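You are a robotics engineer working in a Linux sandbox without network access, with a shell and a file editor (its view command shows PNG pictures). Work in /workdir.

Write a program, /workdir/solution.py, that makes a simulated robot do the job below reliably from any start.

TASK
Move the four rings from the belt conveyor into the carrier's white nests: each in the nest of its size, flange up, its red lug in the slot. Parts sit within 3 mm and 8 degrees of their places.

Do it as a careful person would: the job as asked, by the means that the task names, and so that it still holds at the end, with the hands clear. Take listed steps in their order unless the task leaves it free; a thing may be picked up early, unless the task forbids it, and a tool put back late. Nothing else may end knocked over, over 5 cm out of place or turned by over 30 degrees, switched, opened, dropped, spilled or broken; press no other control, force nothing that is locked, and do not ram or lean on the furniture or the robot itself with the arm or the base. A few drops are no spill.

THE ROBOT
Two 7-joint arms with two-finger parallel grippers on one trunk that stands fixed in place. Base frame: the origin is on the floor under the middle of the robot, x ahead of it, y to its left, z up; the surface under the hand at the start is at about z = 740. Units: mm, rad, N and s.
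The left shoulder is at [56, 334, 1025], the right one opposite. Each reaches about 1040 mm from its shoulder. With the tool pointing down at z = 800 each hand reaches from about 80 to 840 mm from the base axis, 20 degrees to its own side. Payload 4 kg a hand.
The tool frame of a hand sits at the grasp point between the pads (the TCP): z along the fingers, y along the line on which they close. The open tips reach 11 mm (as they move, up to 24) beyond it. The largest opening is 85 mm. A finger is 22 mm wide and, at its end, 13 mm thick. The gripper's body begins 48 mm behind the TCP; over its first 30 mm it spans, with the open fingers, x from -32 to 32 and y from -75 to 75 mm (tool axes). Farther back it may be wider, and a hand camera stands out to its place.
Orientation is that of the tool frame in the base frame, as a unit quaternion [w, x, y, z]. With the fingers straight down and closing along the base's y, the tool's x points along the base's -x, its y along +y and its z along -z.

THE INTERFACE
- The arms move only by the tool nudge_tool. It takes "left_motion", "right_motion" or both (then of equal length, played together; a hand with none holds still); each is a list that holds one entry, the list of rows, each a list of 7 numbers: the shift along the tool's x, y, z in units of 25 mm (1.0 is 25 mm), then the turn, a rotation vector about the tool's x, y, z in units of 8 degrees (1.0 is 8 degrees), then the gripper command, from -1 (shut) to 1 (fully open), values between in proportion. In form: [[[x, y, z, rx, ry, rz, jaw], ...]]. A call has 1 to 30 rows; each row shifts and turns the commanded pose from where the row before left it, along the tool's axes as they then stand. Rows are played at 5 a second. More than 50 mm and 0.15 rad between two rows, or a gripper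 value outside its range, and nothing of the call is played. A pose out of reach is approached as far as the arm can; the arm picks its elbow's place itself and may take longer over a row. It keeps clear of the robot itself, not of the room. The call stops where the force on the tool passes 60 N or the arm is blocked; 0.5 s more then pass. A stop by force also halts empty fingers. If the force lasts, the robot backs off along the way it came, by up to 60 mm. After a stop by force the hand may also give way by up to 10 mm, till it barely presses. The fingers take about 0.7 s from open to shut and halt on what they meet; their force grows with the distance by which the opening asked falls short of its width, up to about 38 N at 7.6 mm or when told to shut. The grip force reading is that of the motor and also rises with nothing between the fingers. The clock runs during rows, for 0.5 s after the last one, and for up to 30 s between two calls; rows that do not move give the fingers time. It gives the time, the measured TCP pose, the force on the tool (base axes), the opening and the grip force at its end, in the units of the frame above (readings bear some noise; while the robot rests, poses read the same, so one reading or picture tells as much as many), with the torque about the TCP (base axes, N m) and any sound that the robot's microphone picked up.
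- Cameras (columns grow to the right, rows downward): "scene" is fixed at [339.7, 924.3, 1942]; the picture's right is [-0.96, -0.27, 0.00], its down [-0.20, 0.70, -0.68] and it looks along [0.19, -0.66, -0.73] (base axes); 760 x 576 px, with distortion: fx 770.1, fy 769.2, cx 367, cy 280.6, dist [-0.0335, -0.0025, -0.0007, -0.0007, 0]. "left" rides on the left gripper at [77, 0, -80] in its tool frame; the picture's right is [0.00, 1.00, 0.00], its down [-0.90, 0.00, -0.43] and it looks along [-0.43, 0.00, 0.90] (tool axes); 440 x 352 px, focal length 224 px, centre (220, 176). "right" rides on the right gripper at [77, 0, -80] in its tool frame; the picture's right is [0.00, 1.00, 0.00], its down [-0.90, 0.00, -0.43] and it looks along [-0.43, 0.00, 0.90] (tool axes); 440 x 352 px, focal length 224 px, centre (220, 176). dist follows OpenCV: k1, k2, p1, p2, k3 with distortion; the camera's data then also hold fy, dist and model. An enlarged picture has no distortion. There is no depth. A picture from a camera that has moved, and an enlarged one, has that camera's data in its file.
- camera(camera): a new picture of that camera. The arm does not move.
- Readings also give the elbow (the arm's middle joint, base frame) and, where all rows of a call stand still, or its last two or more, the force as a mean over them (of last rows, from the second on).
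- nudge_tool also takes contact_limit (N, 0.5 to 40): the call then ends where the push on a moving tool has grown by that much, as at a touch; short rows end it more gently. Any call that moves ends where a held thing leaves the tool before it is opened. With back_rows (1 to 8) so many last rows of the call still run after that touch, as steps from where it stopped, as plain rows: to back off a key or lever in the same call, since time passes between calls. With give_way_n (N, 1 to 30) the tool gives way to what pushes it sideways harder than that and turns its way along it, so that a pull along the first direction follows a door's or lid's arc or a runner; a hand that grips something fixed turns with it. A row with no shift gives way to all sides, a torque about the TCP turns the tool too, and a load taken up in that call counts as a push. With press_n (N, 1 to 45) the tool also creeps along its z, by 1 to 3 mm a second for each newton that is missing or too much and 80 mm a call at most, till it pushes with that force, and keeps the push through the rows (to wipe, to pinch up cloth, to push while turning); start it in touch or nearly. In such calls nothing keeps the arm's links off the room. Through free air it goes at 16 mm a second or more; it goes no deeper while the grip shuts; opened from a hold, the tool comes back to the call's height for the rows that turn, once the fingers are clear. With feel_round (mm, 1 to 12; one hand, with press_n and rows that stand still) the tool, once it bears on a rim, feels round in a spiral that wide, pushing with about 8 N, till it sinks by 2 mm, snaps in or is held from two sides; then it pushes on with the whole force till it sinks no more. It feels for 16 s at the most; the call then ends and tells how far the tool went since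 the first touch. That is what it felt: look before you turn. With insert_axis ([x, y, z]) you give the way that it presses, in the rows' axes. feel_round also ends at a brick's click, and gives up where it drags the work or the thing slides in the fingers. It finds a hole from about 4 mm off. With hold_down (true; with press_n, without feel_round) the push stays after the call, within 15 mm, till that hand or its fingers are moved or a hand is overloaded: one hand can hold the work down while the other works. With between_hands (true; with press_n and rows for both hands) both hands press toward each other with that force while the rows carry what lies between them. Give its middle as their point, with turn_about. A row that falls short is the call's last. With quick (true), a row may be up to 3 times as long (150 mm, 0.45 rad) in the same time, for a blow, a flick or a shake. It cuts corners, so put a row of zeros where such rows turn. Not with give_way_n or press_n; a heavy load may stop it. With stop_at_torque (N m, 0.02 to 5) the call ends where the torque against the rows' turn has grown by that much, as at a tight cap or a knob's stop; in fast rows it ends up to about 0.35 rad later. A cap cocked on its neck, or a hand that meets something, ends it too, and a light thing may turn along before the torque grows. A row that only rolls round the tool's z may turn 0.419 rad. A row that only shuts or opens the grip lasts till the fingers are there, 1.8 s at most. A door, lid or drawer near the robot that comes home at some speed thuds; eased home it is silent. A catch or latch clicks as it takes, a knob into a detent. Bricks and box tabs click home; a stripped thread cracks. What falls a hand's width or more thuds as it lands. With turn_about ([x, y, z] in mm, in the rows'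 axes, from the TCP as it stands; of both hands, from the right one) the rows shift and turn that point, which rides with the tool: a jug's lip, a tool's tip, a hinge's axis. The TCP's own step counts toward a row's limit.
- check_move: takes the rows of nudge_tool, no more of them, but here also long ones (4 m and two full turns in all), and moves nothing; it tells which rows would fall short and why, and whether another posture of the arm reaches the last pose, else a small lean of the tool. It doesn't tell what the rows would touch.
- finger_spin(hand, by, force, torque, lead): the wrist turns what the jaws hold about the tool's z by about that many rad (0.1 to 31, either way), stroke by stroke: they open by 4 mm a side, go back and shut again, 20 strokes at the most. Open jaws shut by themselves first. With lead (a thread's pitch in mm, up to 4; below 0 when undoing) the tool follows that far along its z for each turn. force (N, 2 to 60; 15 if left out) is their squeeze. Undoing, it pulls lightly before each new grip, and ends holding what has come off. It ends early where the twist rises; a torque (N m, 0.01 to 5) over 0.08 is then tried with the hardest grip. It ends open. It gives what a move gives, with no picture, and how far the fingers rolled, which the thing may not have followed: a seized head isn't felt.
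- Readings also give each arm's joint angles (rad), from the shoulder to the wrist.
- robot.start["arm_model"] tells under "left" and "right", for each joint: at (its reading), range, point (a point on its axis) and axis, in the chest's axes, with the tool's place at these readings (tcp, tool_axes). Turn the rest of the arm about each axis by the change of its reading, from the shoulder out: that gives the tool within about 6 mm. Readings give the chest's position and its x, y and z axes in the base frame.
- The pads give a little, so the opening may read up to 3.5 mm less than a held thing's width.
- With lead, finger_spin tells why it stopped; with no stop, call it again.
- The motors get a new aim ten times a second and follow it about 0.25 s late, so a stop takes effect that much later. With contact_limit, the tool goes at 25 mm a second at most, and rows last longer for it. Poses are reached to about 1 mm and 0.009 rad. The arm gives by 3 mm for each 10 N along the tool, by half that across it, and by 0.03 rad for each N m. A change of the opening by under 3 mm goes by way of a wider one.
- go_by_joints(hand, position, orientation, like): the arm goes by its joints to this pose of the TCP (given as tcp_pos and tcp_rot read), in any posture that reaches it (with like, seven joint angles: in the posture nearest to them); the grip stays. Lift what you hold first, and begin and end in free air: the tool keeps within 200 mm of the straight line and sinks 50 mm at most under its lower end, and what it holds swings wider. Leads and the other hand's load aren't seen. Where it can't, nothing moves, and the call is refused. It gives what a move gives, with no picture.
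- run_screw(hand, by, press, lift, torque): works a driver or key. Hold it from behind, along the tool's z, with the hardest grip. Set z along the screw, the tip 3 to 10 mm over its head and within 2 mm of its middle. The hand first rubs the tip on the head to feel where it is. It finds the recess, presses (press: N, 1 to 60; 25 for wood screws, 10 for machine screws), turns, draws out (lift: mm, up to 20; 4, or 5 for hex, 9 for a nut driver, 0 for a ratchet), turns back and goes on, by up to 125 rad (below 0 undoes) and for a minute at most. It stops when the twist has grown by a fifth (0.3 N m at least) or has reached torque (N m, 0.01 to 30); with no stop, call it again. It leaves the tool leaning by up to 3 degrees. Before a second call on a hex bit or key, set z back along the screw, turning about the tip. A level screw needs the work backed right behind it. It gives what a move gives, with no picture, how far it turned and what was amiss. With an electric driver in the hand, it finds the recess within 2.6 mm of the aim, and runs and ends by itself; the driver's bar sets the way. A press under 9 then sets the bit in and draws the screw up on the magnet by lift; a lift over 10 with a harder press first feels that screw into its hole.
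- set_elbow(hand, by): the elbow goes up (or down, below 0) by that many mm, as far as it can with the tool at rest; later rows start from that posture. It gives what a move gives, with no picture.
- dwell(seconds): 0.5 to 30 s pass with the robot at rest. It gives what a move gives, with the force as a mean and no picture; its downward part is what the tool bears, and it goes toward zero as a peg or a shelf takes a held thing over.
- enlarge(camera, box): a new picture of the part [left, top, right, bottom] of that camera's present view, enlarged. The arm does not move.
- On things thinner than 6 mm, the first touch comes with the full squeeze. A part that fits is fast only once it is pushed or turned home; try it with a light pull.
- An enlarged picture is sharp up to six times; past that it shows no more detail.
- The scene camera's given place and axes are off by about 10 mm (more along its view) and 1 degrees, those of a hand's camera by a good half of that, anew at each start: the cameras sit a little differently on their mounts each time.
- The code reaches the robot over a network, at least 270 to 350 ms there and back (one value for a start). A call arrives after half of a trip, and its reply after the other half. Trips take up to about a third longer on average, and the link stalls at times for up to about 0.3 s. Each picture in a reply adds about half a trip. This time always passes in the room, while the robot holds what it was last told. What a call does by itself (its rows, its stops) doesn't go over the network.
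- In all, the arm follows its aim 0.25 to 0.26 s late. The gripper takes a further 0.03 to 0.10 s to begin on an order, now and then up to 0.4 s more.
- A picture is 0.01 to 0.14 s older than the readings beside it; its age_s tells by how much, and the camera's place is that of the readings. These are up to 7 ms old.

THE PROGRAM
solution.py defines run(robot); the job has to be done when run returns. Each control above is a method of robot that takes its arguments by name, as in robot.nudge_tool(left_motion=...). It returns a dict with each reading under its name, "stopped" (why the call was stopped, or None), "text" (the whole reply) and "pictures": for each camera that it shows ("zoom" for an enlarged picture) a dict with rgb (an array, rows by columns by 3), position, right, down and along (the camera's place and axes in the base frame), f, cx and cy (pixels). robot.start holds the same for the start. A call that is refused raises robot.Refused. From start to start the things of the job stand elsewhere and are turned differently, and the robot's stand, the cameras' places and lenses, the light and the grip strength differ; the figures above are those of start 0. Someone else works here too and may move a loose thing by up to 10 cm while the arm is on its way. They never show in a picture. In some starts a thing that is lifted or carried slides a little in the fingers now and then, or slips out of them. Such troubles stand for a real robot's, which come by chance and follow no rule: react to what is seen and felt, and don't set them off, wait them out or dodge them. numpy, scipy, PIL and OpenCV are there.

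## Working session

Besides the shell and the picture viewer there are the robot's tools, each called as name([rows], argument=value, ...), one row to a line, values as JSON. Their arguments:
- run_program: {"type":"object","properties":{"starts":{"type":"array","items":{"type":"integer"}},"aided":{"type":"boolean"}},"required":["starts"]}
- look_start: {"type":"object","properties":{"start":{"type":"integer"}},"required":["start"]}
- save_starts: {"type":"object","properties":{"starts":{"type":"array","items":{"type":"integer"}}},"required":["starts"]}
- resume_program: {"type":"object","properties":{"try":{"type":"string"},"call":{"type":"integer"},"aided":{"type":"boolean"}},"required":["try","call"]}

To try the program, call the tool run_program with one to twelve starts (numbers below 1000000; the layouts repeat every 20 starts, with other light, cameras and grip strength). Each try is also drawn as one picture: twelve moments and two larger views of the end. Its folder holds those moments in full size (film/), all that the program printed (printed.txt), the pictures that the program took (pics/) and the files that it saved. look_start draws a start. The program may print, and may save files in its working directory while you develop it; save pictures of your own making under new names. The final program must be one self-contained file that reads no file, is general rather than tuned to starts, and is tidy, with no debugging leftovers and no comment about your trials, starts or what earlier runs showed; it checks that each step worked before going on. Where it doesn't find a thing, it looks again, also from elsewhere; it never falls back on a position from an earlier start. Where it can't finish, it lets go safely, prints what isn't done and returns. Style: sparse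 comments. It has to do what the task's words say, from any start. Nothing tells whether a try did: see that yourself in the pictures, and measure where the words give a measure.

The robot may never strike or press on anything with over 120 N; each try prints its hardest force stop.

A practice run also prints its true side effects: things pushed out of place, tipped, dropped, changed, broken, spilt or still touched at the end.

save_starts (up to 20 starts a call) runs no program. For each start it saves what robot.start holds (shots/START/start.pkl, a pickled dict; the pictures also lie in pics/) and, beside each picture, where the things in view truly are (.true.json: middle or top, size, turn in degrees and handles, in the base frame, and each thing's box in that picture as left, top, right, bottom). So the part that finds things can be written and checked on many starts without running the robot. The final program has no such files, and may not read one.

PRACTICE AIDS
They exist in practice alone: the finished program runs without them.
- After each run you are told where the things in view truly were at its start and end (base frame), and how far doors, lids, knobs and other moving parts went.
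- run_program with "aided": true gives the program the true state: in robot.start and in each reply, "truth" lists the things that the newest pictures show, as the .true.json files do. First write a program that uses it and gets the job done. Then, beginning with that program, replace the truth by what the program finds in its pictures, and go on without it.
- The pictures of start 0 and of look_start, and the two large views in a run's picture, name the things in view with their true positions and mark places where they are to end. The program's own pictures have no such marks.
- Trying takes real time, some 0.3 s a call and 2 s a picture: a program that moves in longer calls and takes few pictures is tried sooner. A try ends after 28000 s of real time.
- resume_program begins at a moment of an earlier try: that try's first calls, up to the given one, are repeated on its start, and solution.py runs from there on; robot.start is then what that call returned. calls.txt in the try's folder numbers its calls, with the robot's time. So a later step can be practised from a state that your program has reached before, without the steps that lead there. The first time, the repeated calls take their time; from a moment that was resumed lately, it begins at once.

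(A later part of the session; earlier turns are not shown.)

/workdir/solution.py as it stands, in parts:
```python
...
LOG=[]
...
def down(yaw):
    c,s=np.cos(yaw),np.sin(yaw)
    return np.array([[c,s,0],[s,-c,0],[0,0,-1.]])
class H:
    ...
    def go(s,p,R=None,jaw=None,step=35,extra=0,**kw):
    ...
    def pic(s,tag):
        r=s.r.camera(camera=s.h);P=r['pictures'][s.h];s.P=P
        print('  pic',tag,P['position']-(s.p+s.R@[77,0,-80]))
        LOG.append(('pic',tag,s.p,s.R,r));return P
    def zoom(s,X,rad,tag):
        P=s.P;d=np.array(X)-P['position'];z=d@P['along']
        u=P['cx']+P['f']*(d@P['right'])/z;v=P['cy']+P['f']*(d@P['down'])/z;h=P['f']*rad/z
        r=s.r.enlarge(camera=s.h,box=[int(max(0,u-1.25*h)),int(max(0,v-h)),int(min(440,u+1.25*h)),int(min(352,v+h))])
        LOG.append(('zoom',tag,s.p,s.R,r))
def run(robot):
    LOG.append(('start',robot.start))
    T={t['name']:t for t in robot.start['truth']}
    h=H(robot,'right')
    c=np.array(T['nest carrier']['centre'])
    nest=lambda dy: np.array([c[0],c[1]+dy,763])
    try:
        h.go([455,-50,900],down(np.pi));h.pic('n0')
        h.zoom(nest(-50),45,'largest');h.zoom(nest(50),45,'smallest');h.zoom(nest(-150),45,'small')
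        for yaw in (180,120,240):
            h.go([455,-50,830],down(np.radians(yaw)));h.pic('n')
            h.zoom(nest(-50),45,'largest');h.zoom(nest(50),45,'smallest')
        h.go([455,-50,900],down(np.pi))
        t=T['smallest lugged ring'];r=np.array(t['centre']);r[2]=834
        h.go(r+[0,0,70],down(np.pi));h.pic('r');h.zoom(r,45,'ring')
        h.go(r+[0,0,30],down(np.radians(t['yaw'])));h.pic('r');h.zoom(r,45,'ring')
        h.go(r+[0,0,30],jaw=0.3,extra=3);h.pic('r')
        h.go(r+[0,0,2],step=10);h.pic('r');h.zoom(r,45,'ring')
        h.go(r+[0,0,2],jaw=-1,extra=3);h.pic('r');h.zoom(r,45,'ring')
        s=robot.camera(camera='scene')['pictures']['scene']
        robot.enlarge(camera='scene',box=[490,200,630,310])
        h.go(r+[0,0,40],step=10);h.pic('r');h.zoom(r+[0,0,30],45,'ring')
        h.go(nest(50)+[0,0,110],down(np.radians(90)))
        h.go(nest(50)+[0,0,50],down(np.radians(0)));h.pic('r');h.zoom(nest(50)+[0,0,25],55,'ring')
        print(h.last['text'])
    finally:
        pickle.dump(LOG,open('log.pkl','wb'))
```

```bash
cd /workdir; head -12 runs/004_start4/printed.txt; ls runs/004_start4 runs/004_start4/pics | grep -v json | tr '\n' ' '
cat > /tmp/mont.py <<'EOF'
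import sys
from PIL import Image, ImageDraw
def mont(files,out,cols=4,w=440,h=352):
    rows=(len(files)+cols-1)//cols
    im=Image.new('RGB',(cols*w,rows*h))
    for i,f in enumerate(files):
        a=Image.open(f).convert('RGB'); a.thumbnail((w,h))
        ImageDraw.Draw(a).text((2,2),f.split('/')[-1],fill=(255,255,0))
        im.paste(a,((i%cols)*w,(i//cols)*h))
    im.save(out)
if __name__=='__main__': mont(sys.argv[3:],sys.argv[1],int(sys.argv[2]))
EOF
ls runs/004_start4/pics/*.png | tail -n +4 > /tmp/l; python3 /tmp/mont.py /tmp/a.png 4 $(head -12 /tmp/l); python3 /tmp/mont.py /tmp/b.png 4 $(tail -n +14 /tmp/l)
```

```text
go [455. -50. 900.] read [-2.4  1.2 -3.3] [ 0.    0.11 -0.11] [-1.0, -1.4, -0.8] 85.0 0.0 None 2.2 [0.14, 0.705, -0.806, 1.581, 0.553, 1.098, 2.054]
  pic n0 [-2.8  0.8 -1.4]
go [455. -50. 830.] read [-0.9  1.7  0.4] [-0.11  0.11 -0.11] [1.0, -0.5, 1.0] 85.0 0.1 None 5.3 [0.178, 0.798, -0.738, 1.658, 0.637, 0.946, 1.988]
  pic n [-3.5  1.3  0.3]
go [455. -50. 830.] read [-4.   0.3 -0.8] [-0.08  0.31 -0.26] [-0.7, 0.2, -0.2] 85.0 0.1 None 9.3 [0.321, 0.719, -0.469, 1.669, 0.403, 0.859, 1.129]
  pic n [-2.2  -1.28 -0.9 ]
go [455. -50. 830.] read [-1.5 -0.3  0.1] [-0.16  0.04  0.  ] [0.1, 1.0, -0.6] 85.0 0.2 None 14.9 [0.058, 0.906, -0.986, 1.66, 0.85, 1.065, 2.875]
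  pic n [-1.4  -1.02  1.  ]
go [455. -50. 900.] read [-2.1 -1.3  0.6] [-0.23  0.11  0.11] [-0.4, -0.9, -0.2] 85.0 0.1 None 19.0 [0.133, 0.702, -0.813, 1.583, 0.555, 1.107, 2.056]
go [ 604. -167.  904.] read [-1.3 -3.5  0.8] [0.   0.34 0.23] [0.4, -0.3, -0.8] 85.0 0.2 None 21.0 [-0.089, 0.859, -0.787, 1.239, 0.593, 1.279, 2.459]
  pic r [-3.5 -3.9  2.5]
go [ 604. -167.  864.] read [-0.6 -1.7 -0.5] [-0.07  0.14  0.09] [0.8, -0.5, -0.3] 85.0 0.0 None 23.9 [-0.024, 0.864, -0.621, 1.293, 0.508, 1.143, 1.892]
runs/004_start4: calls.txt film film.png log.pkl pics printed.txt solution.py  runs/004_start4/pics: 000_left.png 000_right.png 000_scene.png 002_right.png 003_zoom.png 004_zoom.png 005_zoom.png 008_right.png 009_zoom.png 010_zoom.png 012_right.png 013_zoom.png 014_zoom.png 017_right.png 018_zoom.png 019_zoom.png 023_right.png 024_zoom.png 027_right.png 028_zoom.png 030_right.png 033_right.png 034_zoom.png 036_right.png 037_zoom.png 038_scene.png 039_zoom.png 041_right.png 042_zoom.png 046_right.png 047_zoom.png 
```

View /tmp/a.png

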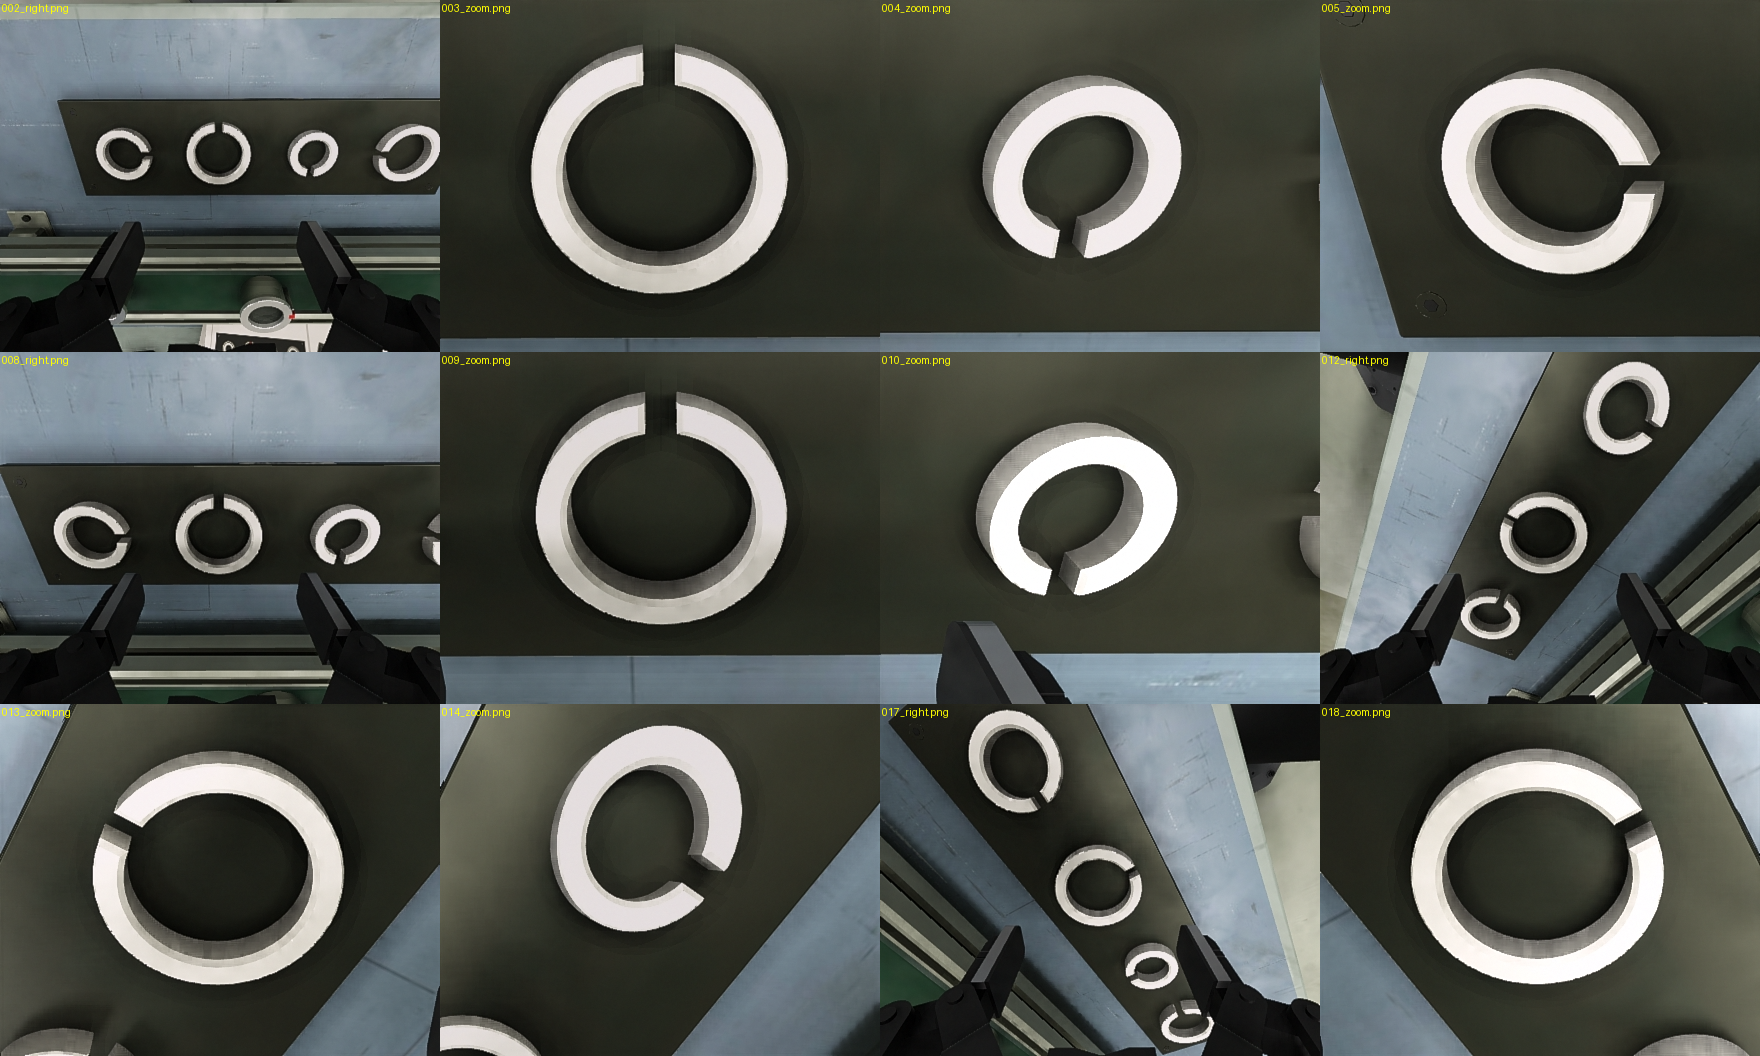

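View /tmp/b.png

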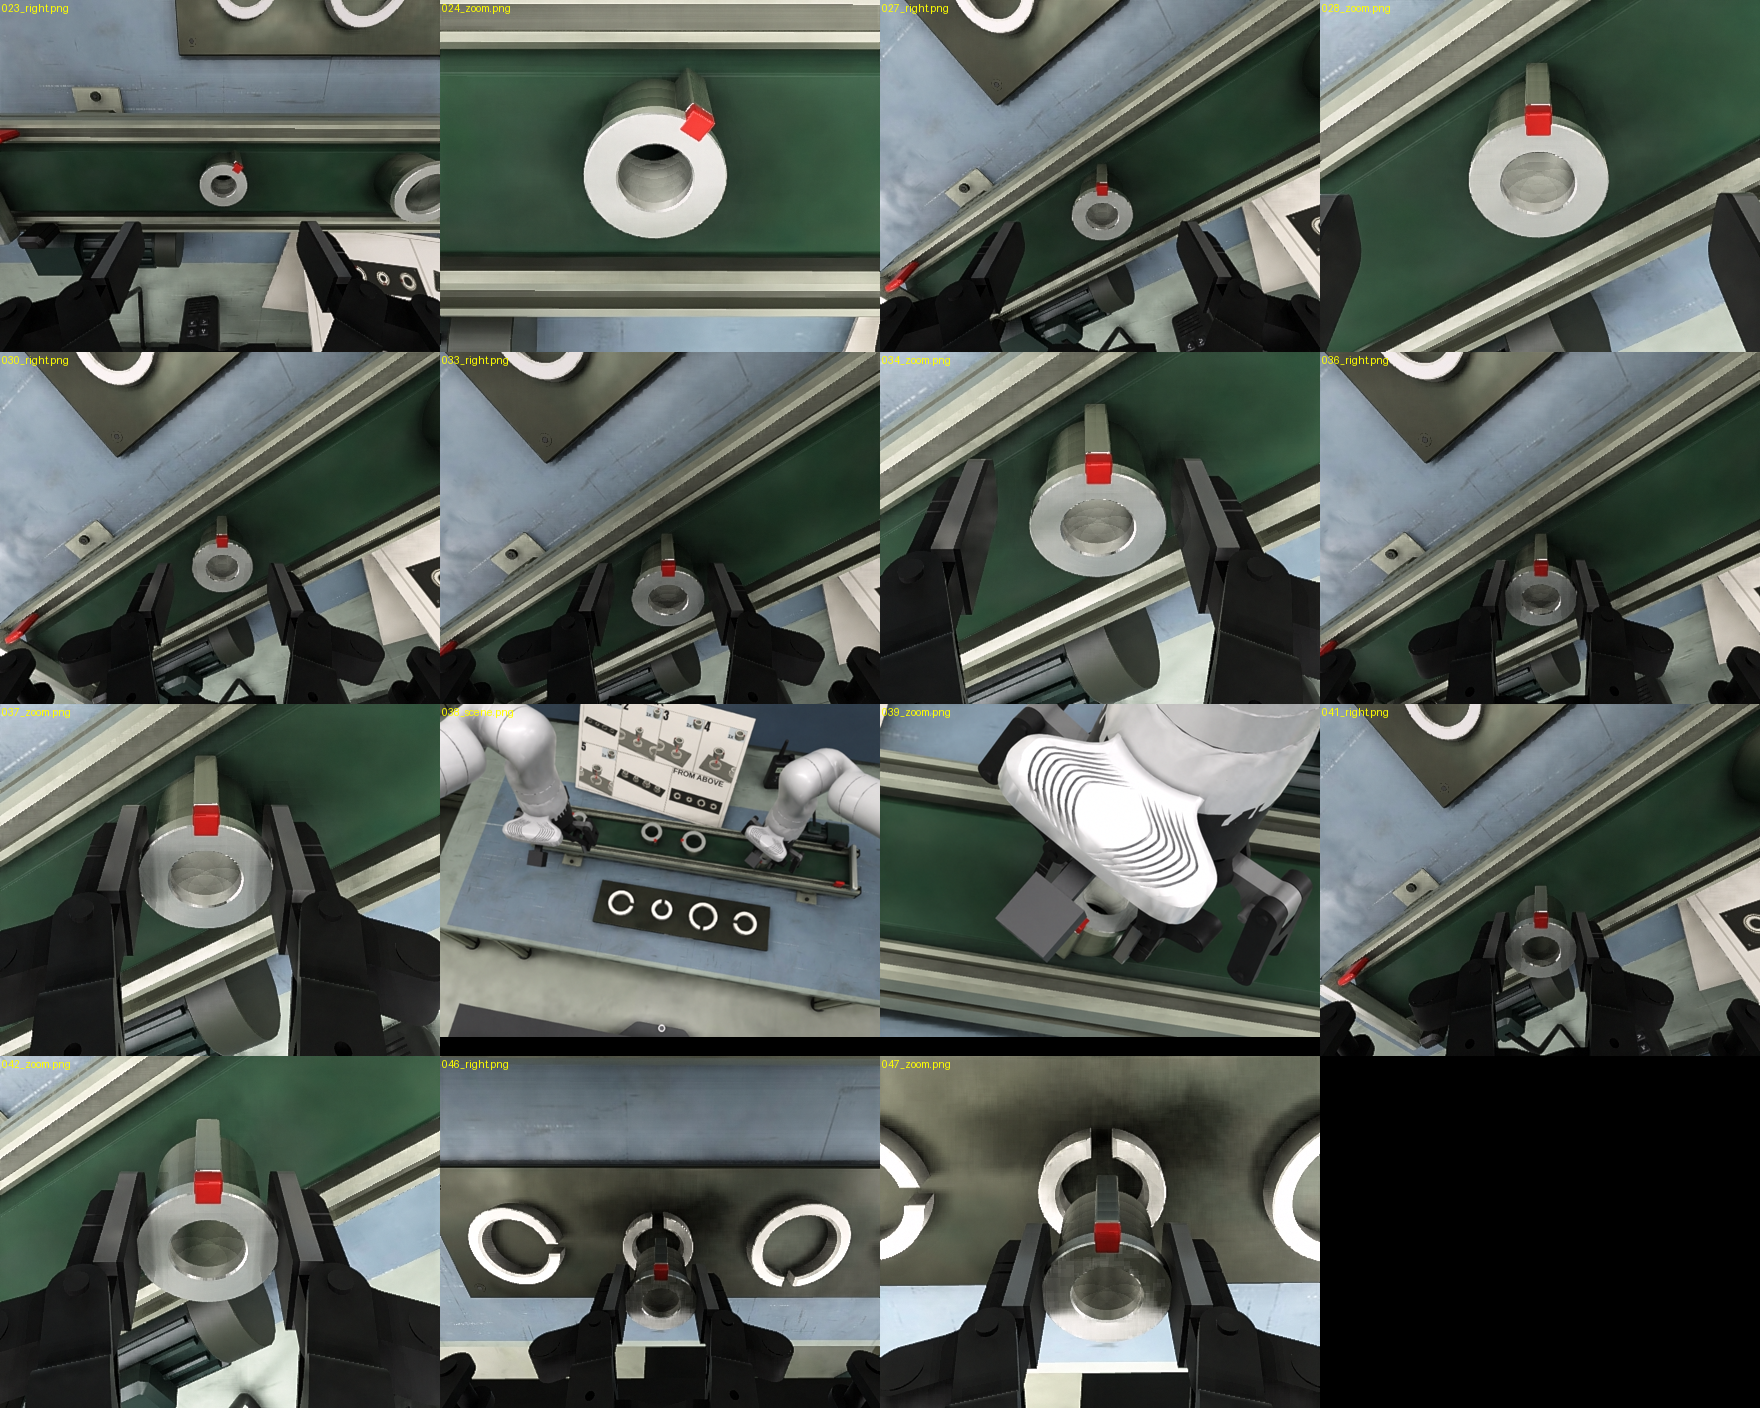

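```bash
cd /workdir; python3 - <<'EOF'
from PIL import Image
P='runs/004_start4/pics/'
im=Image.new('RGB',(1600,1400))
for i,(f,b) in enumerate([('024_zoom',(120,50,340,250)),('042_zoom',(110,50,330,250)),('010_zoom',(85,55,315,255)),('047_zoom',(110,60,350,290))]):
    im.paste(Image.open(P+f+'.png').crop(b).resize((800,700),Image.LANCZOS),((i%2)*800,(i//2)*700))
im.save('/tmp/a.png')
EOF
```

```text
(no output)
```

View /tmp/a.png

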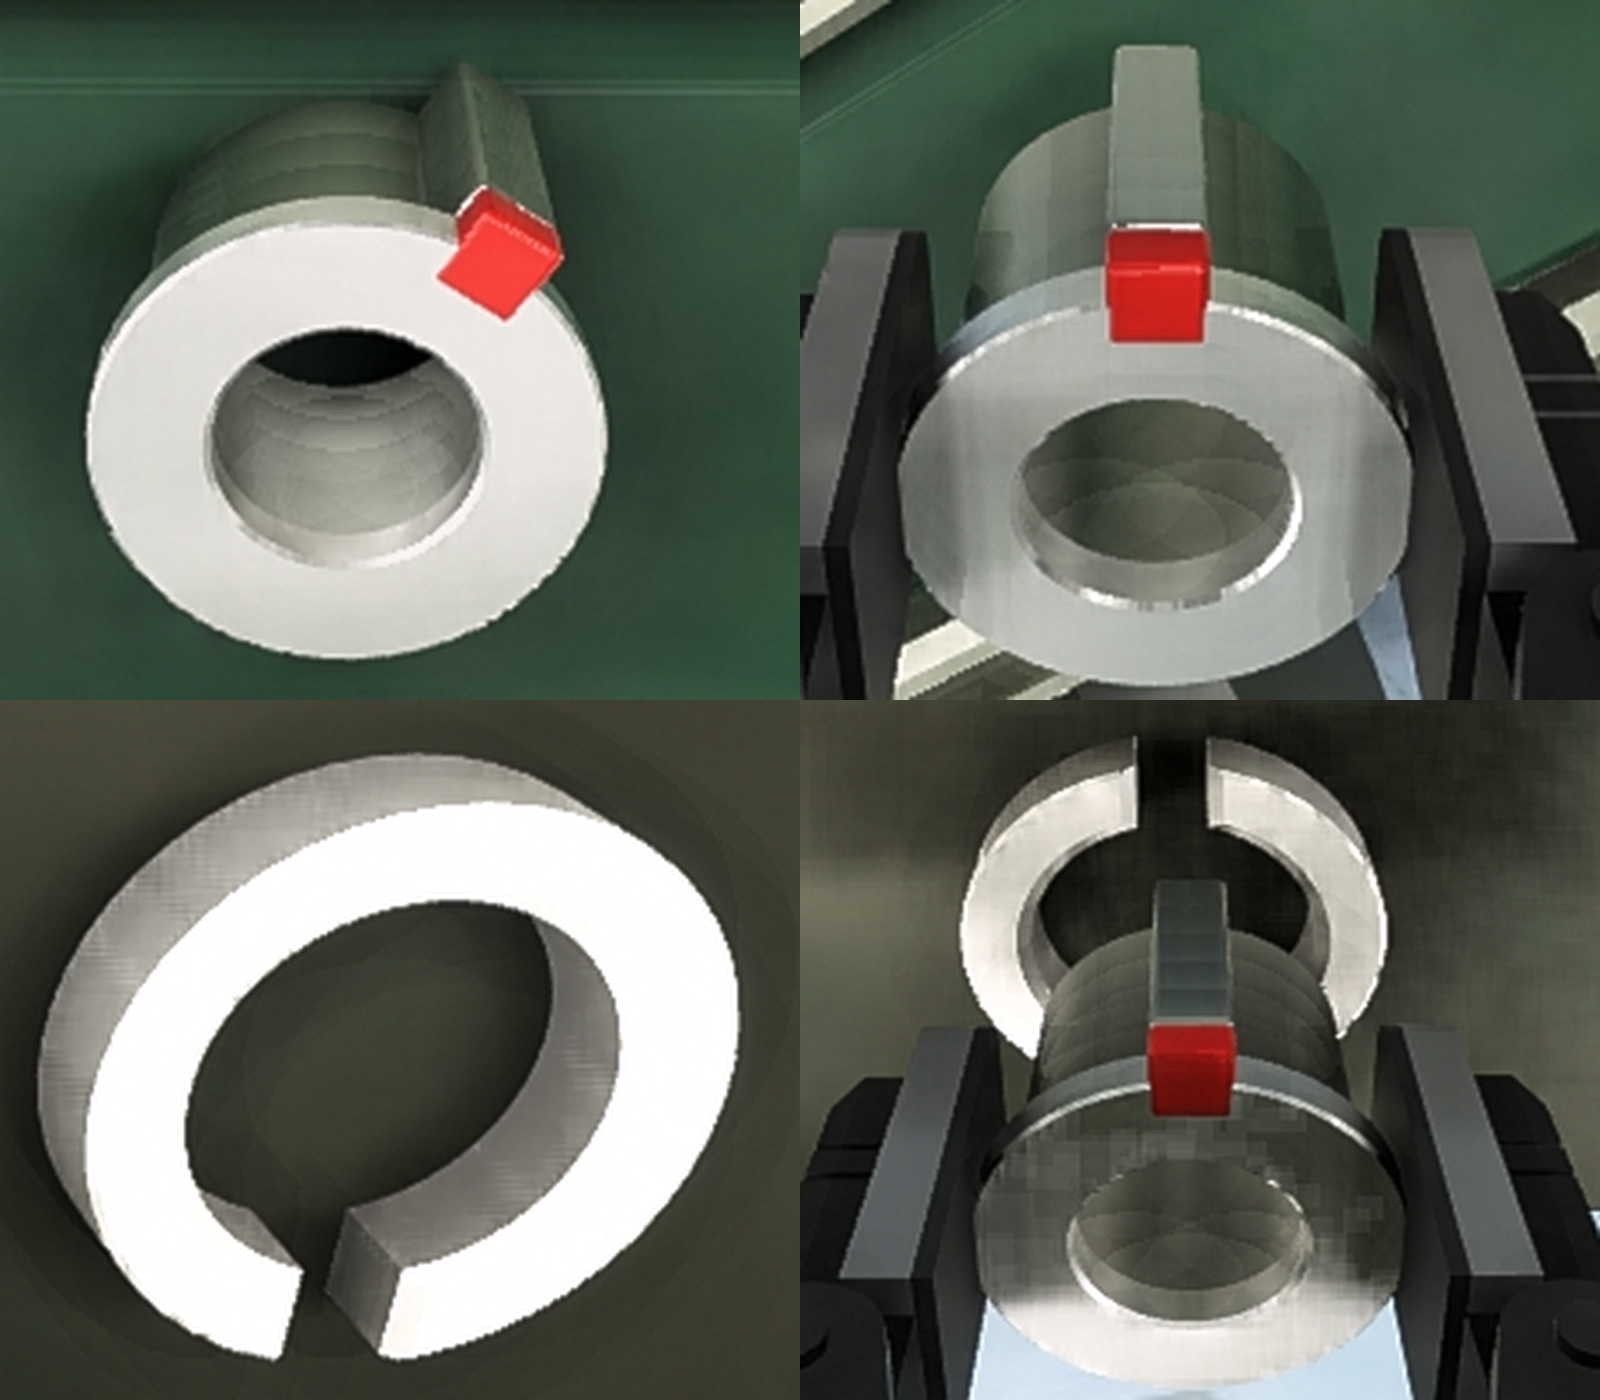

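```bash
mkdir -p /workdir/dev; cd /workdir/dev; cat > ba0.py <<'EOF'
import pickle, numpy as np, cv2
from scipy.optimize import least_squares
from scipy.spatial.transform import Rotation as Rot
from scipy.ndimage import map_coordinates as mc
np.set_printoptions(precision=2, suppress=True, linewidth=200)
L=pickle.load(open('../runs/004_start4/log.pkl','rb'))
groups=[]
for e in L:
    if e[0]=='go': last=e
    if e[0]=='pic': groups.append(dict(tag=e[1],p=e[2],R=e[3],read=last[3],P=[e[4]['pictures']['right']]))
    if e[0]=='zoom': groups[-1]['P'].append(e[4]['pictures']['zoom'])
def proj(P,X,d):
    Rc=np.array([P['right'],P['down'],P['along']]).T@Rot.from_rotvec(d[3:]).as_matrix()
    Y=(X-P['position']-d[:3])@Rc
    return np.c_[P['cx']-.5+P['f']*Y[:,0]/Y[:,2],P['cy']-.5+P['f']*Y[:,1]/Y[:,2]]
if __name__=='__main__':
  for g in groups:
    print(g['tag'],[ (P['position'],round(P['age_s'],2)) for P in g['P']])
  # radial profiles of the nests in rectified zooms
  for gi,pi,y in ((0,1,-50),(0,2,50),(0,3,-150),(1,1,-50),(2,1,-50)):
    P=groups[gi]['P'][pi]
    s=8;n=45*s
    gx,gy=np.meshgrid(np.arange(-n,n+1)/s,np.arange(-n,n+1)/s,indexing='ij')
    uv=proj(P,np.c_[gx.ravel()+455,gy.ravel()+y,np.full(gx.size,763)],np.zeros(6)).astype(np.float32).reshape(2*n+1,2*n+1,2)
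    im=cv2.remap(P['rgb'],uv[...,0],uv[...,1],cv2.INTER_CUBIC)
    m=(im.min(2)>185).astype(np.uint8)
    cs,_=cv2.findContours(m,cv2.RETR_EXTERNAL,cv2.CHAIN_APPROX_NONE)
    c=max(cs,key=cv2.contourArea)
    (a,b),r=cv2.minEnclosingCircle(c)
    print(gi,pi,(b-n)/s,(a-n)/s,2*r/s)
EOF
python3 ba0.py
```

```text
n0 [(array([375.2, -49.2, 978.6]), 0.04), (array([375.1, -49.4, 978.6]), 0.05), (array([375.1, -49.4, 978.7]), 0.05), (array([375.1, -49.4, 978.8]), 0.03)]
n [(array([374.5, -48.7, 910.3]), 0.04), (array([374.6, -48.7, 910.5]), 0.03), (array([374.6, -48.7, 910.5]), 0.03)]
n [(array([414.3,  15.4, 909.1]), 0.03), (array([414.2,  15.3, 909.1]), 0.05), (array([414.2,  15.2, 909. ]), 0.03)]
n [(array([ 415.1, -117.7,  911. ]), 0.05), (array([ 415.1, -117.7,  911.1]), 0.06), (array([ 415.1, -117.8,  911.2]), 0.05)]
r [(array([ 523.5, -170.9,  986.5]), 0.04), (array([ 523.4, -170.8,  986.6]), 0.06)]
r [(array([ 540.4, -124.5,  943.4]), 0.03), (array([ 540.3, -124.6,  943.4]), 0.03)]
r [(array([ 540.3, -124.6,  943.6]), 0.06)]
r [(array([ 537.9, -126.1,  916.2]), 0.04), (array([ 538. , -126.1,  916.2]), 0.03)]
r [(array([ 538.1, -125.9,  916.4]), 0.03), (array([ 538.1, -125.9,  916.4]), 0.03)]
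r [(array([ 538.4, -125.3,  953.1]), 0.06), (array([ 538.2, -125.3,  953. ]), 0.03)]
r [(array([529.7,  49. , 893.4]), 0.05), (array([528.8,  47. , 892.8]), 0.04)]
0 1 0.07135009765625 -1.0556831359863281 65.14964294433594
0 2 -0.4078865051269531 -4.191001892089844 47.897483825683594
0 3 0.5847625732421875 1.544769287109375 54.19188690185547
1 1 -7.625 10.25 53.177207946777344
2 1 -0.40332794189453125 -0.8593521118164062 64.22177124023438
```

```bash
cd /workdir/dev; cat > ba1.py <<'EOF'
from ba0 import *
def nest_model(Ro,Rb,c,hs,h,n=72):
    a=np.linspace(0.35,2*np.pi-0.35,n); u=np.c_[np.cos(a),np.sin(a),0*a]; t=np.c_[-np.sin(a),np.cos(a),0*a]
    X=[];T=[];K=[]
    for k,(r,z) in enumerate(((Ro,0),(Ro,-h),(Rb,-c),(Rb,-h))):
        X.append(u*r+[0,0,z]);T.append(t);K+= [k]*n
    s=np.linspace(0.3,0.8,6)
    for sg in (1,-1):
        for z in (-c,-h):
            X.append(np.c_[Rb+(Ro-Rb)*s-0.5,0*s+sg*hs,0*s+z]);T.append(np.tile([1.,0,0],(6,1)));K+=[4 if z==-c else 5]*6
    def inside(Q):
        r=np.hypot(Q[...,0],Q[...,1]);z=Q[...,2];cc=np.maximum(0,z+c);e=0.15
        return (r<Ro-e)&(r>Rb+cc+e)&(z<-e)&(z>-h)&~((Q[...,0]>0)&(abs(Q[...,1])<hs+cc+e))
    return np.vstack(X),np.vstack(T),np.array(K),inside
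def visible(X,inside,eye):
    d=eye-X;d/=np.linalg.norm(d,axis=1)[:,None]
    s=np.r_[0.4,0.8,1.3,2:70:1.5]
    return ~inside(X[:,None]+d[:,None]*s[None,:,None]).any(1)
def search(P,uv,nr,Lp):
    g=cv2.GaussianBlur(P['rgb'].astype(np.float32).mean(2),(0,0),0.7)
    s=np.arange(-Lp,Lp+.01,.5)
    Q=uv[:,None]+nr[:,None]*s[None,:,None]
    pr=mc(g,[Q[...,1],Q[...,0]],order=1,mode='nearest')
    G=np.abs(np.gradient(pr,axis=1))*2
    i=np.clip(np.argmax(G*np.exp(-.5*(s/Lp/0.6)**2),1),1,len(s)-2);k=np.arange(len(i))
    a,b,c=G[k,i-1],G[k,i],G[k,i+1]
    off=s[i]+.25*np.clip((a-c)/np.minimum(a-2*b+c,-1e-6),-2,2)
    ok=(b>5)&(uv[:,0]>3)&(uv[:,0]<436)&(uv[:,1]>3)&(uv[:,1]<348)
    return uv+nr*off[:,None],ok
NY=[50,-150,150,-50];YAW=[0,90,-90,180]
def place(X,k,dy=0):
    return X@Rot.from_euler('z',YAW[k],degrees=True).as_matrix().T+[455,NY[k]+dy,763]
if __name__=='__main__':
  obs=[(0,1,3),(0,2,0),(0,3,1),(1,1,3),(1,2,0),(2,1,3),(2,2,0),(3,1,3),(3,2,0)]+[(g,0,k) for g in range(4) for k in range(4)]
  x=np.r_[24.5,16.5,1.2,4,11,np.zeros(24)]
  # initial guess from the largest nest
  for it,Lmm in enumerate((4,3,2,1.5,1,1,.8,.8)):
    M=[]
    for g,pi,k in obs:
        if it<2 and k!=3: continue
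        P=groups[g]['P'][pi];d=x[5+6*g:11+6*g]
        X,T,K,ins=nest_model(x[0]+3*k,x[1]+3*k,*x[2:5])
        Rz=Rot.from_euler('z',YAW[k],degrees=True).as_matrix()
        v=visible(X,ins,Rz.T@(P['position']+d[:3]-[455,NY[k],763]))
        uv=proj(P,place(X,k),d);t=proj(P,place(X+.1*T,k),d)-uv;t/=np.linalg.norm(t,axis=1)[:,None];nr=np.c_[-t[:,1],t[:,0]]
        q,ok=search(P,uv,nr,max(1.5,Lmm*P['f']/200))
        M.append((g,pi,k,q,nr,ok&v,K))
    def res(x,sep=False):
        o=[]
        for g,pi,k,q,nr,ok,K in M:
            X=nest_model(x[0]+3*k,x[1]+3*k,*x[2:5])[0]
            o.append(((proj(groups[g]['P'][pi],place(X,k),x[5+6*g:11+6*g])-q)*nr).sum(1)[ok])
        if sep: return o
        o.append((x[:5]-[24.5,16.5,1.2,4,11])*(30 if it<3 else .1)); o.append(x[5:]*np.tile([.1,.1,.1,50,50,50],4))
        return np.concatenate(o)
    x=least_squares(res,x,loss='cauchy',f_scale=1. if it<3 else .4,x_scale=np.r_[np.ones(5),np.tile([1,1,1,.01,.01,.01],4)]).x
    print(it,x[:5],np.median(abs(res(x))))
  for g in range(4):
    d=x[5+6*g:11+6*g];G=groups[g];print(G['R'].T@d[:3],np.degrees(d[3:]), 'true cam - commanded', G['R'].T@(G['P'][1]['position']+d[:3]-G['p']), 'vs read',G['R'].T@(G['P'][1]['position']+d[:3]-G['read']['right_tcp_pos']))
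  for m,r in zip(M,res(x,True)):
    if m[1]: print(m[:3],[(int(k),round(float(np.median(r[m[6][m[5]]==k])),2)) for k in np.unique(m[6][m[5]])])
EOF
python3 ba1.py
```

```text
0 [24.51 16.41  0.99  4.   10.29] 0.1964319313045162
1 [24.51 16.43  1.06  4.01 10.39] 0.15302183937163572
2 [24.62 16.49  1.04  4.02 10.42] 0.16096391543197514
3 [24.62 16.49  1.03  4.02 10.42] 0.16053724182352153
4 [24.62 16.49  1.03  4.03 10.42] 0.14664770563196614
5 [24.62 16.49  1.03  4.03 10.42] 0.1462513326610069
6 [24.62 16.49  1.03  4.02 10.42] 0.1433315832111953
7 [24.62 16.49  1.03  4.02 10.42] 0.1436788136577341
[ 4.64  0.48 -5.28] [-0.56  0.15  0.28] true cam - commanded [ 84.54   1.08 -83.88] vs read [ 82.14  -0.12 -87.18]
[ 4.13 -0.41 -6.61] [-0.62  0.22  0.28] true cam - commanded [ 84.53   0.89 -87.11] vs read [ 83.63  -0.81 -86.71]
[ 6.54  0.21 -6.2 ] [-0.69  0.13  0.19] true cam - commanded [ 83.49  -2.48 -85.3 ] vs read [ 81.23   0.84 -86.1 ]
[ 5.15  0.24 -5.32] [-0.6   0.23  0.19] true cam - commanded [ 83.73   0.94 -86.42] vs read [ 82.72  -0.21 -86.32]
(0, 1, 3) [(0, 0.11), (1, 0.22), (2, 0.03), (3, -0.06), (4, -0.1), (5, -0.06)]
(0, 2, 0) [(0, -0.01), (1, 0.05), (2, -0.03), (3, -0.1), (4, 0.04), (5, 0.17)]
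(0, 3, 1) [(0, 0.04), (1, 0.04), (2, -0.01), (3, 0.02), (4, -0.09), (5, 0.06)]
(1, 1, 3) [(0, 0.06), (1, 0.17), (2, -0.03), (3, -0.09), (4, -0.21), (5, 0.28)]
(1, 2, 0) [(0, -0.05), (1, 0.03), (2, 0.04), (3, -0.03), (4, -0.02), (5, 0.03)]
(2, 1, 3) [(0, 0.0), (1, 0.02), (2, -0.01), (3, 0.05), (4, -0.01), (5, 0.19)]
(2, 2, 0) [(0, 0.02), (1, -0.02), (2, -0.06), (3, -0.1), (4, -0.08), (5, 0.13)]
(3, 1, 3) [(0, 0.03), (1, 0.1), (2, -0.01), (3, -0.01), (4, -0.15), (5, -0.27)]
(3, 2, 0) [(0, -0.23), (1, -0.02), (2, 0.0), (3, 0.04), (4, 0.15), (5, -0.54)]
```

```bash
cd /workdir/dev; cat > ba2.py <<'EOF'
from ba1 import *
from PIL import Image
def ring_model(Rf,Rb,Ri,t,H,lx,lw,l0,cw,ch,n=48):
    a=np.linspace(0.3,2*np.pi-0.3,n); u=np.c_[np.cos(a),np.sin(a),0*a]; tt=np.c_[-np.sin(a),np.cos(a),0*a]
    X=[];T=[];K=[]
    for k,(r,z) in enumerate(((Rf,0),(Rf,-t),(Ri,0),(Rb,-H))):
        X.append(u*r+[0,0,z]);T.append(tt);K+= [k]*n
    def line(a,b,k,m=6):
        a=np.array(a,float);b=np.array(b,float);s=np.linspace(.15,.85,m)[:,None]
        X.append(a+(b-a)*s);T.append(np.tile((b-a)/np.linalg.norm(b-a),(m,1)));K.extend([k]*m)
    for sg in (1,-1):
        line([lx,sg*lw,-6],[lx,sg*lw,-H],4,10)
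        line([l0,sg*cw,0.1],[lx,sg*cw,0.1],5)
    line([lx,-lw,-H],[lx,lw,-H],6)
    line([l0,-cw,0.1],[l0,cw,0.1],7)
    line([lx,-cw,-ch],[lx,cw,-ch],8)
    def inside(Q):
        r=np.hypot(Q[...,0],Q[...,1]);z=Q[...,2];e=0.15
        return (z<-e)&(z>-H+e)&(r>Ri+e)&((r<Rb-e)|(r<Rf-e)&(z>-t+e)|(Q[...,0]>0)&(Q[...,0]<lx-e)&(abs(Q[...,1])<lw-e))
    return np.vstack(X),np.vstack(T),np.array(K),inside
d0=np.r_[0,0,0,np.radians([-.6,.2,.25])]
gs=[4,5,7,8,9]
x=np.r_[19,16,10,3,34,22,3.25,16,3.3,4,np.zeros(6*len(gs))];x0=x.copy()
def pl(X,p,g):
    return X@(Rot.from_rotvec(p[3:])*Rot.from_euler('z',145,degrees=True)).as_matrix().T+p[:3]+[604,-167,834+(38 if g==9 else 0)]
for it,Lmm in enumerate((3,3,2,1.5,1,1,.8,.8,.6)):
    M=[];ims=[]
    for j,g in enumerate(gs):
        P=groups[g]['P'][1];d=d0.copy();d[:3]=groups[g]['R']@[5.3,0,-6];p=x[10+6*j:16+6*j]
        X,T,K,ins=ring_model(*x[:10])
        v=visible(X,ins,Rot.from_euler('z',-145,degrees=True).apply(P['position']+d[:3]-pl(np.zeros((1,3)),p,g)[0]))
        uv=proj(P,pl(X,p,g),d);t=proj(P,pl(X+.1*T,p,g),d)-uv;t/=np.linalg.norm(t,axis=1)[:,None];nr=np.c_[-t[:,1],t[:,0]]
        q,ok=search(P,uv,nr,max(1.5,Lmm*P['f']/130))
        M.append((g,P,d,q,nr,ok&v,K))
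        im=cv2.resize(P['rgb'],None,fx=3,fy=3,interpolation=cv2.INTER_CUBIC)
        for a in uv[v]: cv2.circle(im,tuple(int(round(b*3+1)) for b in a),1,(255,0,255),-1)
        ims.append(im[130:780,380:960])
    def res(x,sep=False):
        o=[];X=ring_model(*x[:10])[0]
        for j,(g,P,d,q,nr,ok,K) in enumerate(M):
            o.append(((proj(P,pl(X,x[10+6*j:16+6*j],g),d)-q)*nr).sum(1)[ok])
        if sep: return o
        o.append((x[:10]-x0[:10])*(30 if it<3 else np.r_[100,np.full(9,.3)])); o.append(x[10:]*np.tile([.1,.1,.1,*[200 if it<3 else 50]*3],len(gs)))
        return np.concatenate(o)
    x=least_squares(res,x,loss='soft_l1',f_scale=1. if it<3 else .3,x_scale=np.r_[np.ones(10),np.tile([1,1,1,.01,.01,.01],len(gs))]).x
    print(it,x[:10],np.median(abs(res(x))))
for j in range(len(gs)): print(x[10+6*j:13+6*j],np.degrees(x[13+6*j:16+6*j]))
Image.fromarray(np.hstack([ims[0],ims[1],ims[4]])).save('/tmp/a.png')
EOF
python3 ba2.py
```

```text
0 [19.46 16.01 10.02  3.01 33.99 21.98  3.31 15.44  3.49  4.01] 0.89659286041177
1 [19.29 16.   10.13  3.02 33.99 21.97  3.45 15.46  3.31  4.01] 0.5614427630938739
2 [19.18 16.   10.14  3.03 33.99 21.98  3.45 15.47  3.31  4.01] 0.5046254187839778
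3 [19.   15.93 10.06  4.03 33.65 21.7   3.47 15.11  3.3   4.19] 0.347867200235653
4 [19.   15.94 10.05  4.22 33.33 21.72  3.46 15.14  3.31  4.16] 0.2951609172773724
5 [19.   15.94 10.06  4.23 33.26 21.73  3.46 15.15  3.3   4.16] 0.30307673260838974
6 [19.   15.92 10.04  4.23 33.35 21.68  3.46 15.12  3.32  4.23] 0.2767138187258521
7 [19.   15.92 10.04  4.22 33.3  21.68  3.46 15.12  3.32  4.22] 0.2724865330533875
8 [19.   15.94 10.02  4.21 33.28 21.66  3.46 15.12  3.32  4.2 ] 0.2562125889685811
[ 0.24 -0.97  0.21] [-0.19 -0.5  -0.05]
[ 1.87 -1.51  0.29] [-0.21 -0.41  0.63]
[ 1.53 -1.25 -0.44] [-0.23 -0.53  0.3 ]
[-4.85  1.74  6.06] [ -2.24  -2.17 -12.31]
[-0.3  -3.49 -1.77] [-0.14 -0.33 -0.27]
```

View /tmp/a.png

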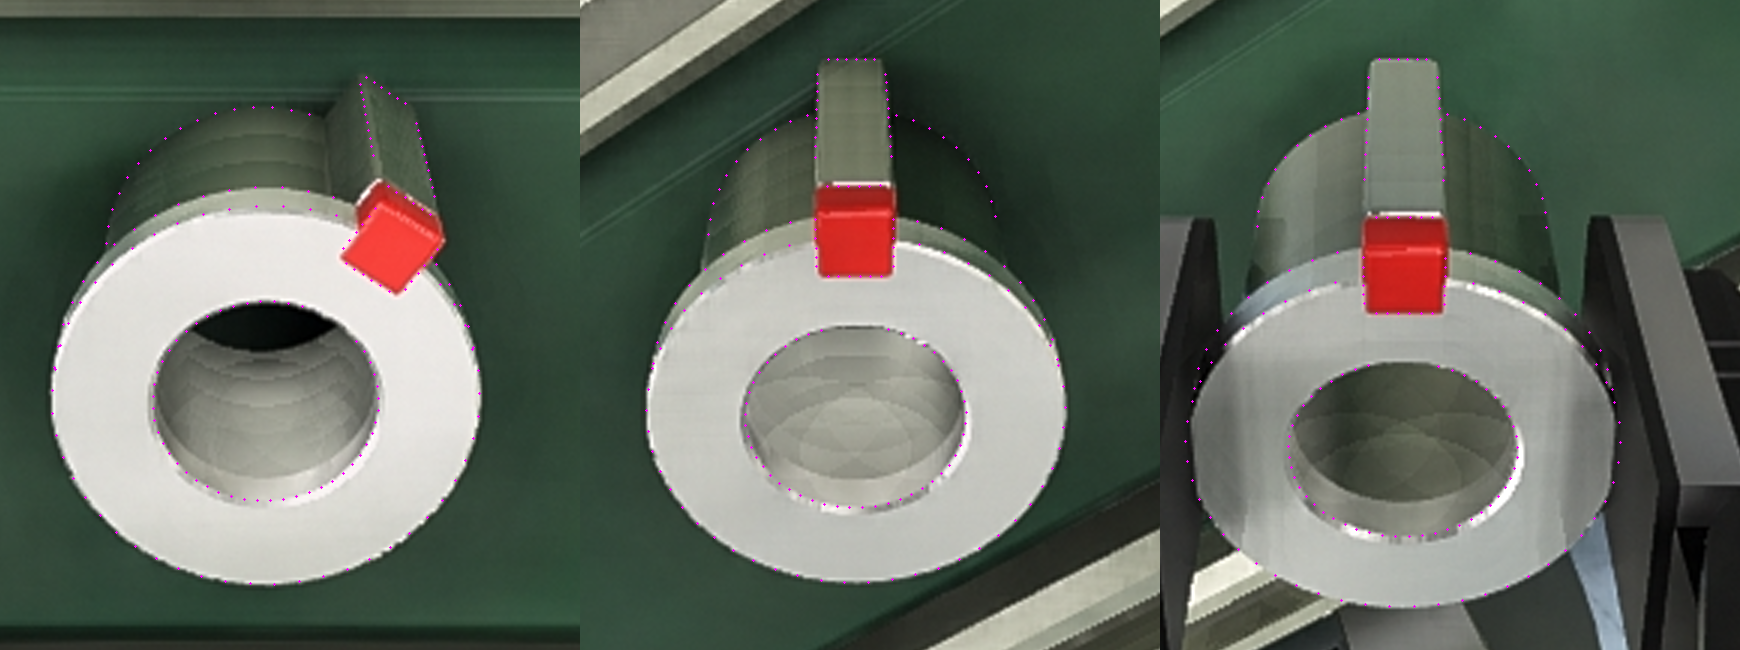

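```bash
cd /workdir; python3 - <<'EOF'
s=open('solution.py').read()
head=s[:s.index('def run(robot)')]
open('dev/explore_head.py','w').write(head)
open('solution.py','w').write(head+'''
def run(robot):
    LOG.append(('start',robot.start))
    h=H(robot,'right')
    try:
        h.go([455,-200,900],down(np.pi));h.pic('n0')
        h.zoom([455,-150,763],45,'largest');h.zoom([455,-250,763],45,'small')
        h.go([690,-440,930],down(np.pi));h.pic('e');h.zoom([615,-450,820],90,'end')
        h.go([600,-440,900],down(np.pi));h.pic('e');h.zoom([615,-450,820],90,'end')
        h.go([615,-400,900],down(np.pi/2));h.pic('e');h.zoom([615,-450,820],90,'end')
        R=down(np.pi)@Rot.from_euler('y',-40,degrees=True).as_matrix()
        h.go([520,-440,880],down(np.pi))
        h.go([520,-440,860],R);h.pic('e');h.zoom([615,-450,820],90,'end')
        h.go([520,-440,900],down(np.pi))
        h.go([632,-363,890],down(np.pi));h.pic('r');h.zoom([632,-363,834],45,'large')
        h.go([619,-166,890],down(np.pi));h.pic('r');h.zoom([619,-166,834],45,'largest')
        for x in (566,615):
            h.go([x,-260,860],down(np.pi/2),jaw=-1,extra=3)
            r=h.go([x,-260,820],step=3,contact_limit=4)
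            print(r['text'][:300])
            h.p=np.array(r['right_tcp_pos'])
            h.go([x,-260,870])
    finally:
        pickle.dump(LOG,open('log.pkl','wb'))
''')
EOF
```

```text
(no output)
```

run_program(starts=[2], aided=true)

```text
start 2: the program ran to its end; ended at 43 s after 30 calls; force stops 0; side effects: none; picture: runs/005_start2/film.png
truly, at the start (base frame, mm): smallest lugged ring middle [630.0, -444.0, 817.0], turned 95.0 degrees; small lugged ring middle [606.0, 223.0, 817.0], turned -151.0 degrees; large lugged ring middle [632.0, -363.0, 817.0], turned 135.0 degrees; largest lugged ring middle [619.0, -166.0, 817.0], turned 27.0 degrees; nest carrier middle [455.0, -100.0, 751.0], turned -90.0 degrees
truly, at the end (base frame, mm): smallest lugged ring middle [630.0, -444.0, 817.0], turned 95.0 degrees; small lugged ring middle [606.0, 223.0, 817.0], turned -151.0 degrees; large lugged ring middle [632.0, -363.0, 817.0], turned 135.0 degrees; largest lugged ring middle [619.0, -166.0, 817.0], turned 27.0 degrees; nest carrier middle [455.0, -100.0, 751.0], turned -90.0 degrees; two-way radio middle [880.0, -300.0, 832.0], turned -80.0 degrees; leaflet middle [853.0, 18.0, 873.0], turned -83.0 degrees
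96, 1.449, 2.037, 1.351, -1.546, 2.051, -3.061]
  pic e [-56.6 -33.4   0.7]
go [ 520. -440.  880.] read [ 38.  -68.5   2. ] [-0.   -0.12 38.17] [0.2, -1.0, 0.1] 85.2 0.1 None 17.2 [0.316, 1.189, 1.607, 1.482, -1.192, 1.641, -1.29]
go [ 520. -440.  860.] read [ 37.9 -68.    2.1] [ 0.14 -0.24 38.2 ] [-0.1, 1.1, -0.4] 85.2 0.1 None 19.2 [-0.007, 1.079, 1.288, 1.845, -1.616, 1.721, -0.723]
  pic e [  59.41 -136.1     2.41]
go [ 520. -440.  900.] read [ 37.3 -69.6   1.1] [-0.35 -0.35 37.81] [0.0, -0.6, 0.6] 85.2 0.0 None 22.1 [0.321, 1.154, 1.62, 1.466, -1.164, 1.653, -1.309]
go [ 632. -363.  890.] read [-33.8 -14.6   2.4] [-0.23  0.23 37.92] [0.7, -0.2, 0.4] 85.2 0.0 None 23.7 [0.555, 1.196, 1.634, 1.421, -1.203, 1.681, -1.583]
  pic r [-18.6 -61.2   3.4]
go [ 619. -166.  890.] read [-151.5  -63.2    1.2] [-0.35 -0.23 37.92] [0.9, -0.2, 0.3] 85.2 0.0 None 26.6 [1.072, 1.176, 1.792, 1.864, -1.129, 1.651, -1.625]
  pic r [-136.5 -111.2    1.5]
go [ 566. -260.  860.] read [-83.7 -77.8   0.8] [-0.   -0.17 37.79] [-0.7, 0.6, -0.1] 0.0 28.2 None 31.5 [0.773, 1.347, 1.871, 1.894, -1.26, 1.777, -2.868]
go [ 566. -260.  820.] read [-83.3 -77.4   0.5] [-0.   -0.17 37.79] [-0.5, 0.1, 0.0] 0.0 28.7 None 35.2 [0.773, 1.415, 1.812, 1.936, -1.34, 1.737, -2.852]
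time: 35.2
left_tcp_pos: [449.5, 93.1, 1055.2]
left_tcp_rot: [0.0, -0.001, 1.0, 0.0]
left_contact_force: [-0.8, -0.3, 0.3]
left_moment: [-0.01, -0.03, -0.01]
left_width: 84.9
left_gripper_force: 0.1
left_joint angles: [0.29, 0.387, -0.386, 1.374, 0.145, 1.408, 2.468]
left_elbow: [212.2, 289.8, 1415.
go [ 566. -260.  870.] read [-67.8  10.9  -9. ] [-0.33 -0.17 38.3 ] [-0.2, 0.0, 0.4] 0.0 28.1 None 37.1 [0.887, 1.541, 2.075, 1.82, -1.407, 2.044, -3.065]
go [ 615. -260.  860.] read [-118.4   15.1    1.4] [-0.17 -0.33 38.66] [0.5, -0.1, 0.7] 0.0 28.0 None 38.1 [0.888, 1.539, 2.072, 1.815, -1.408, 2.044, -3.063]
go [ 615. -260.  820.] read [-118.5   13.2    1. ] [-0.17 -0.33 38.66] [-0.2, -0.5, -0.8] 0.0 28.3 None 41.7 [0.888, 1.635, 2.049, 1.861, -1.496, 2.044, -3.063]
time: 41.7
left_tcp_pos: [449.6, 93.1, 1055.2]
left_tcp_rot: [0.0, -0.001, 1.0, 0.0]
left_contact_force: [0.3, -0.1, 0.1]
left_moment: [-0.01, 0.01, 0.03]
left_width: 84.9
left_gripper_force: 0.0
left_joint angles: [0.29, 0.387, -0.386, 1.374, 0.145, 1.408, 2.468]
left_elbow: [212.2, 289.8, 1415.5]

go [ 615. -260.  870.] read [-118.4   13.3  -48.7] [-0.17 -0.33 38.66] [0.1, -0.9, -0.1] 0.0 28.2 None 42.7 [0.888, 1.635, 2.049, 1.861, -1.496, 2.044, -3.063]
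```

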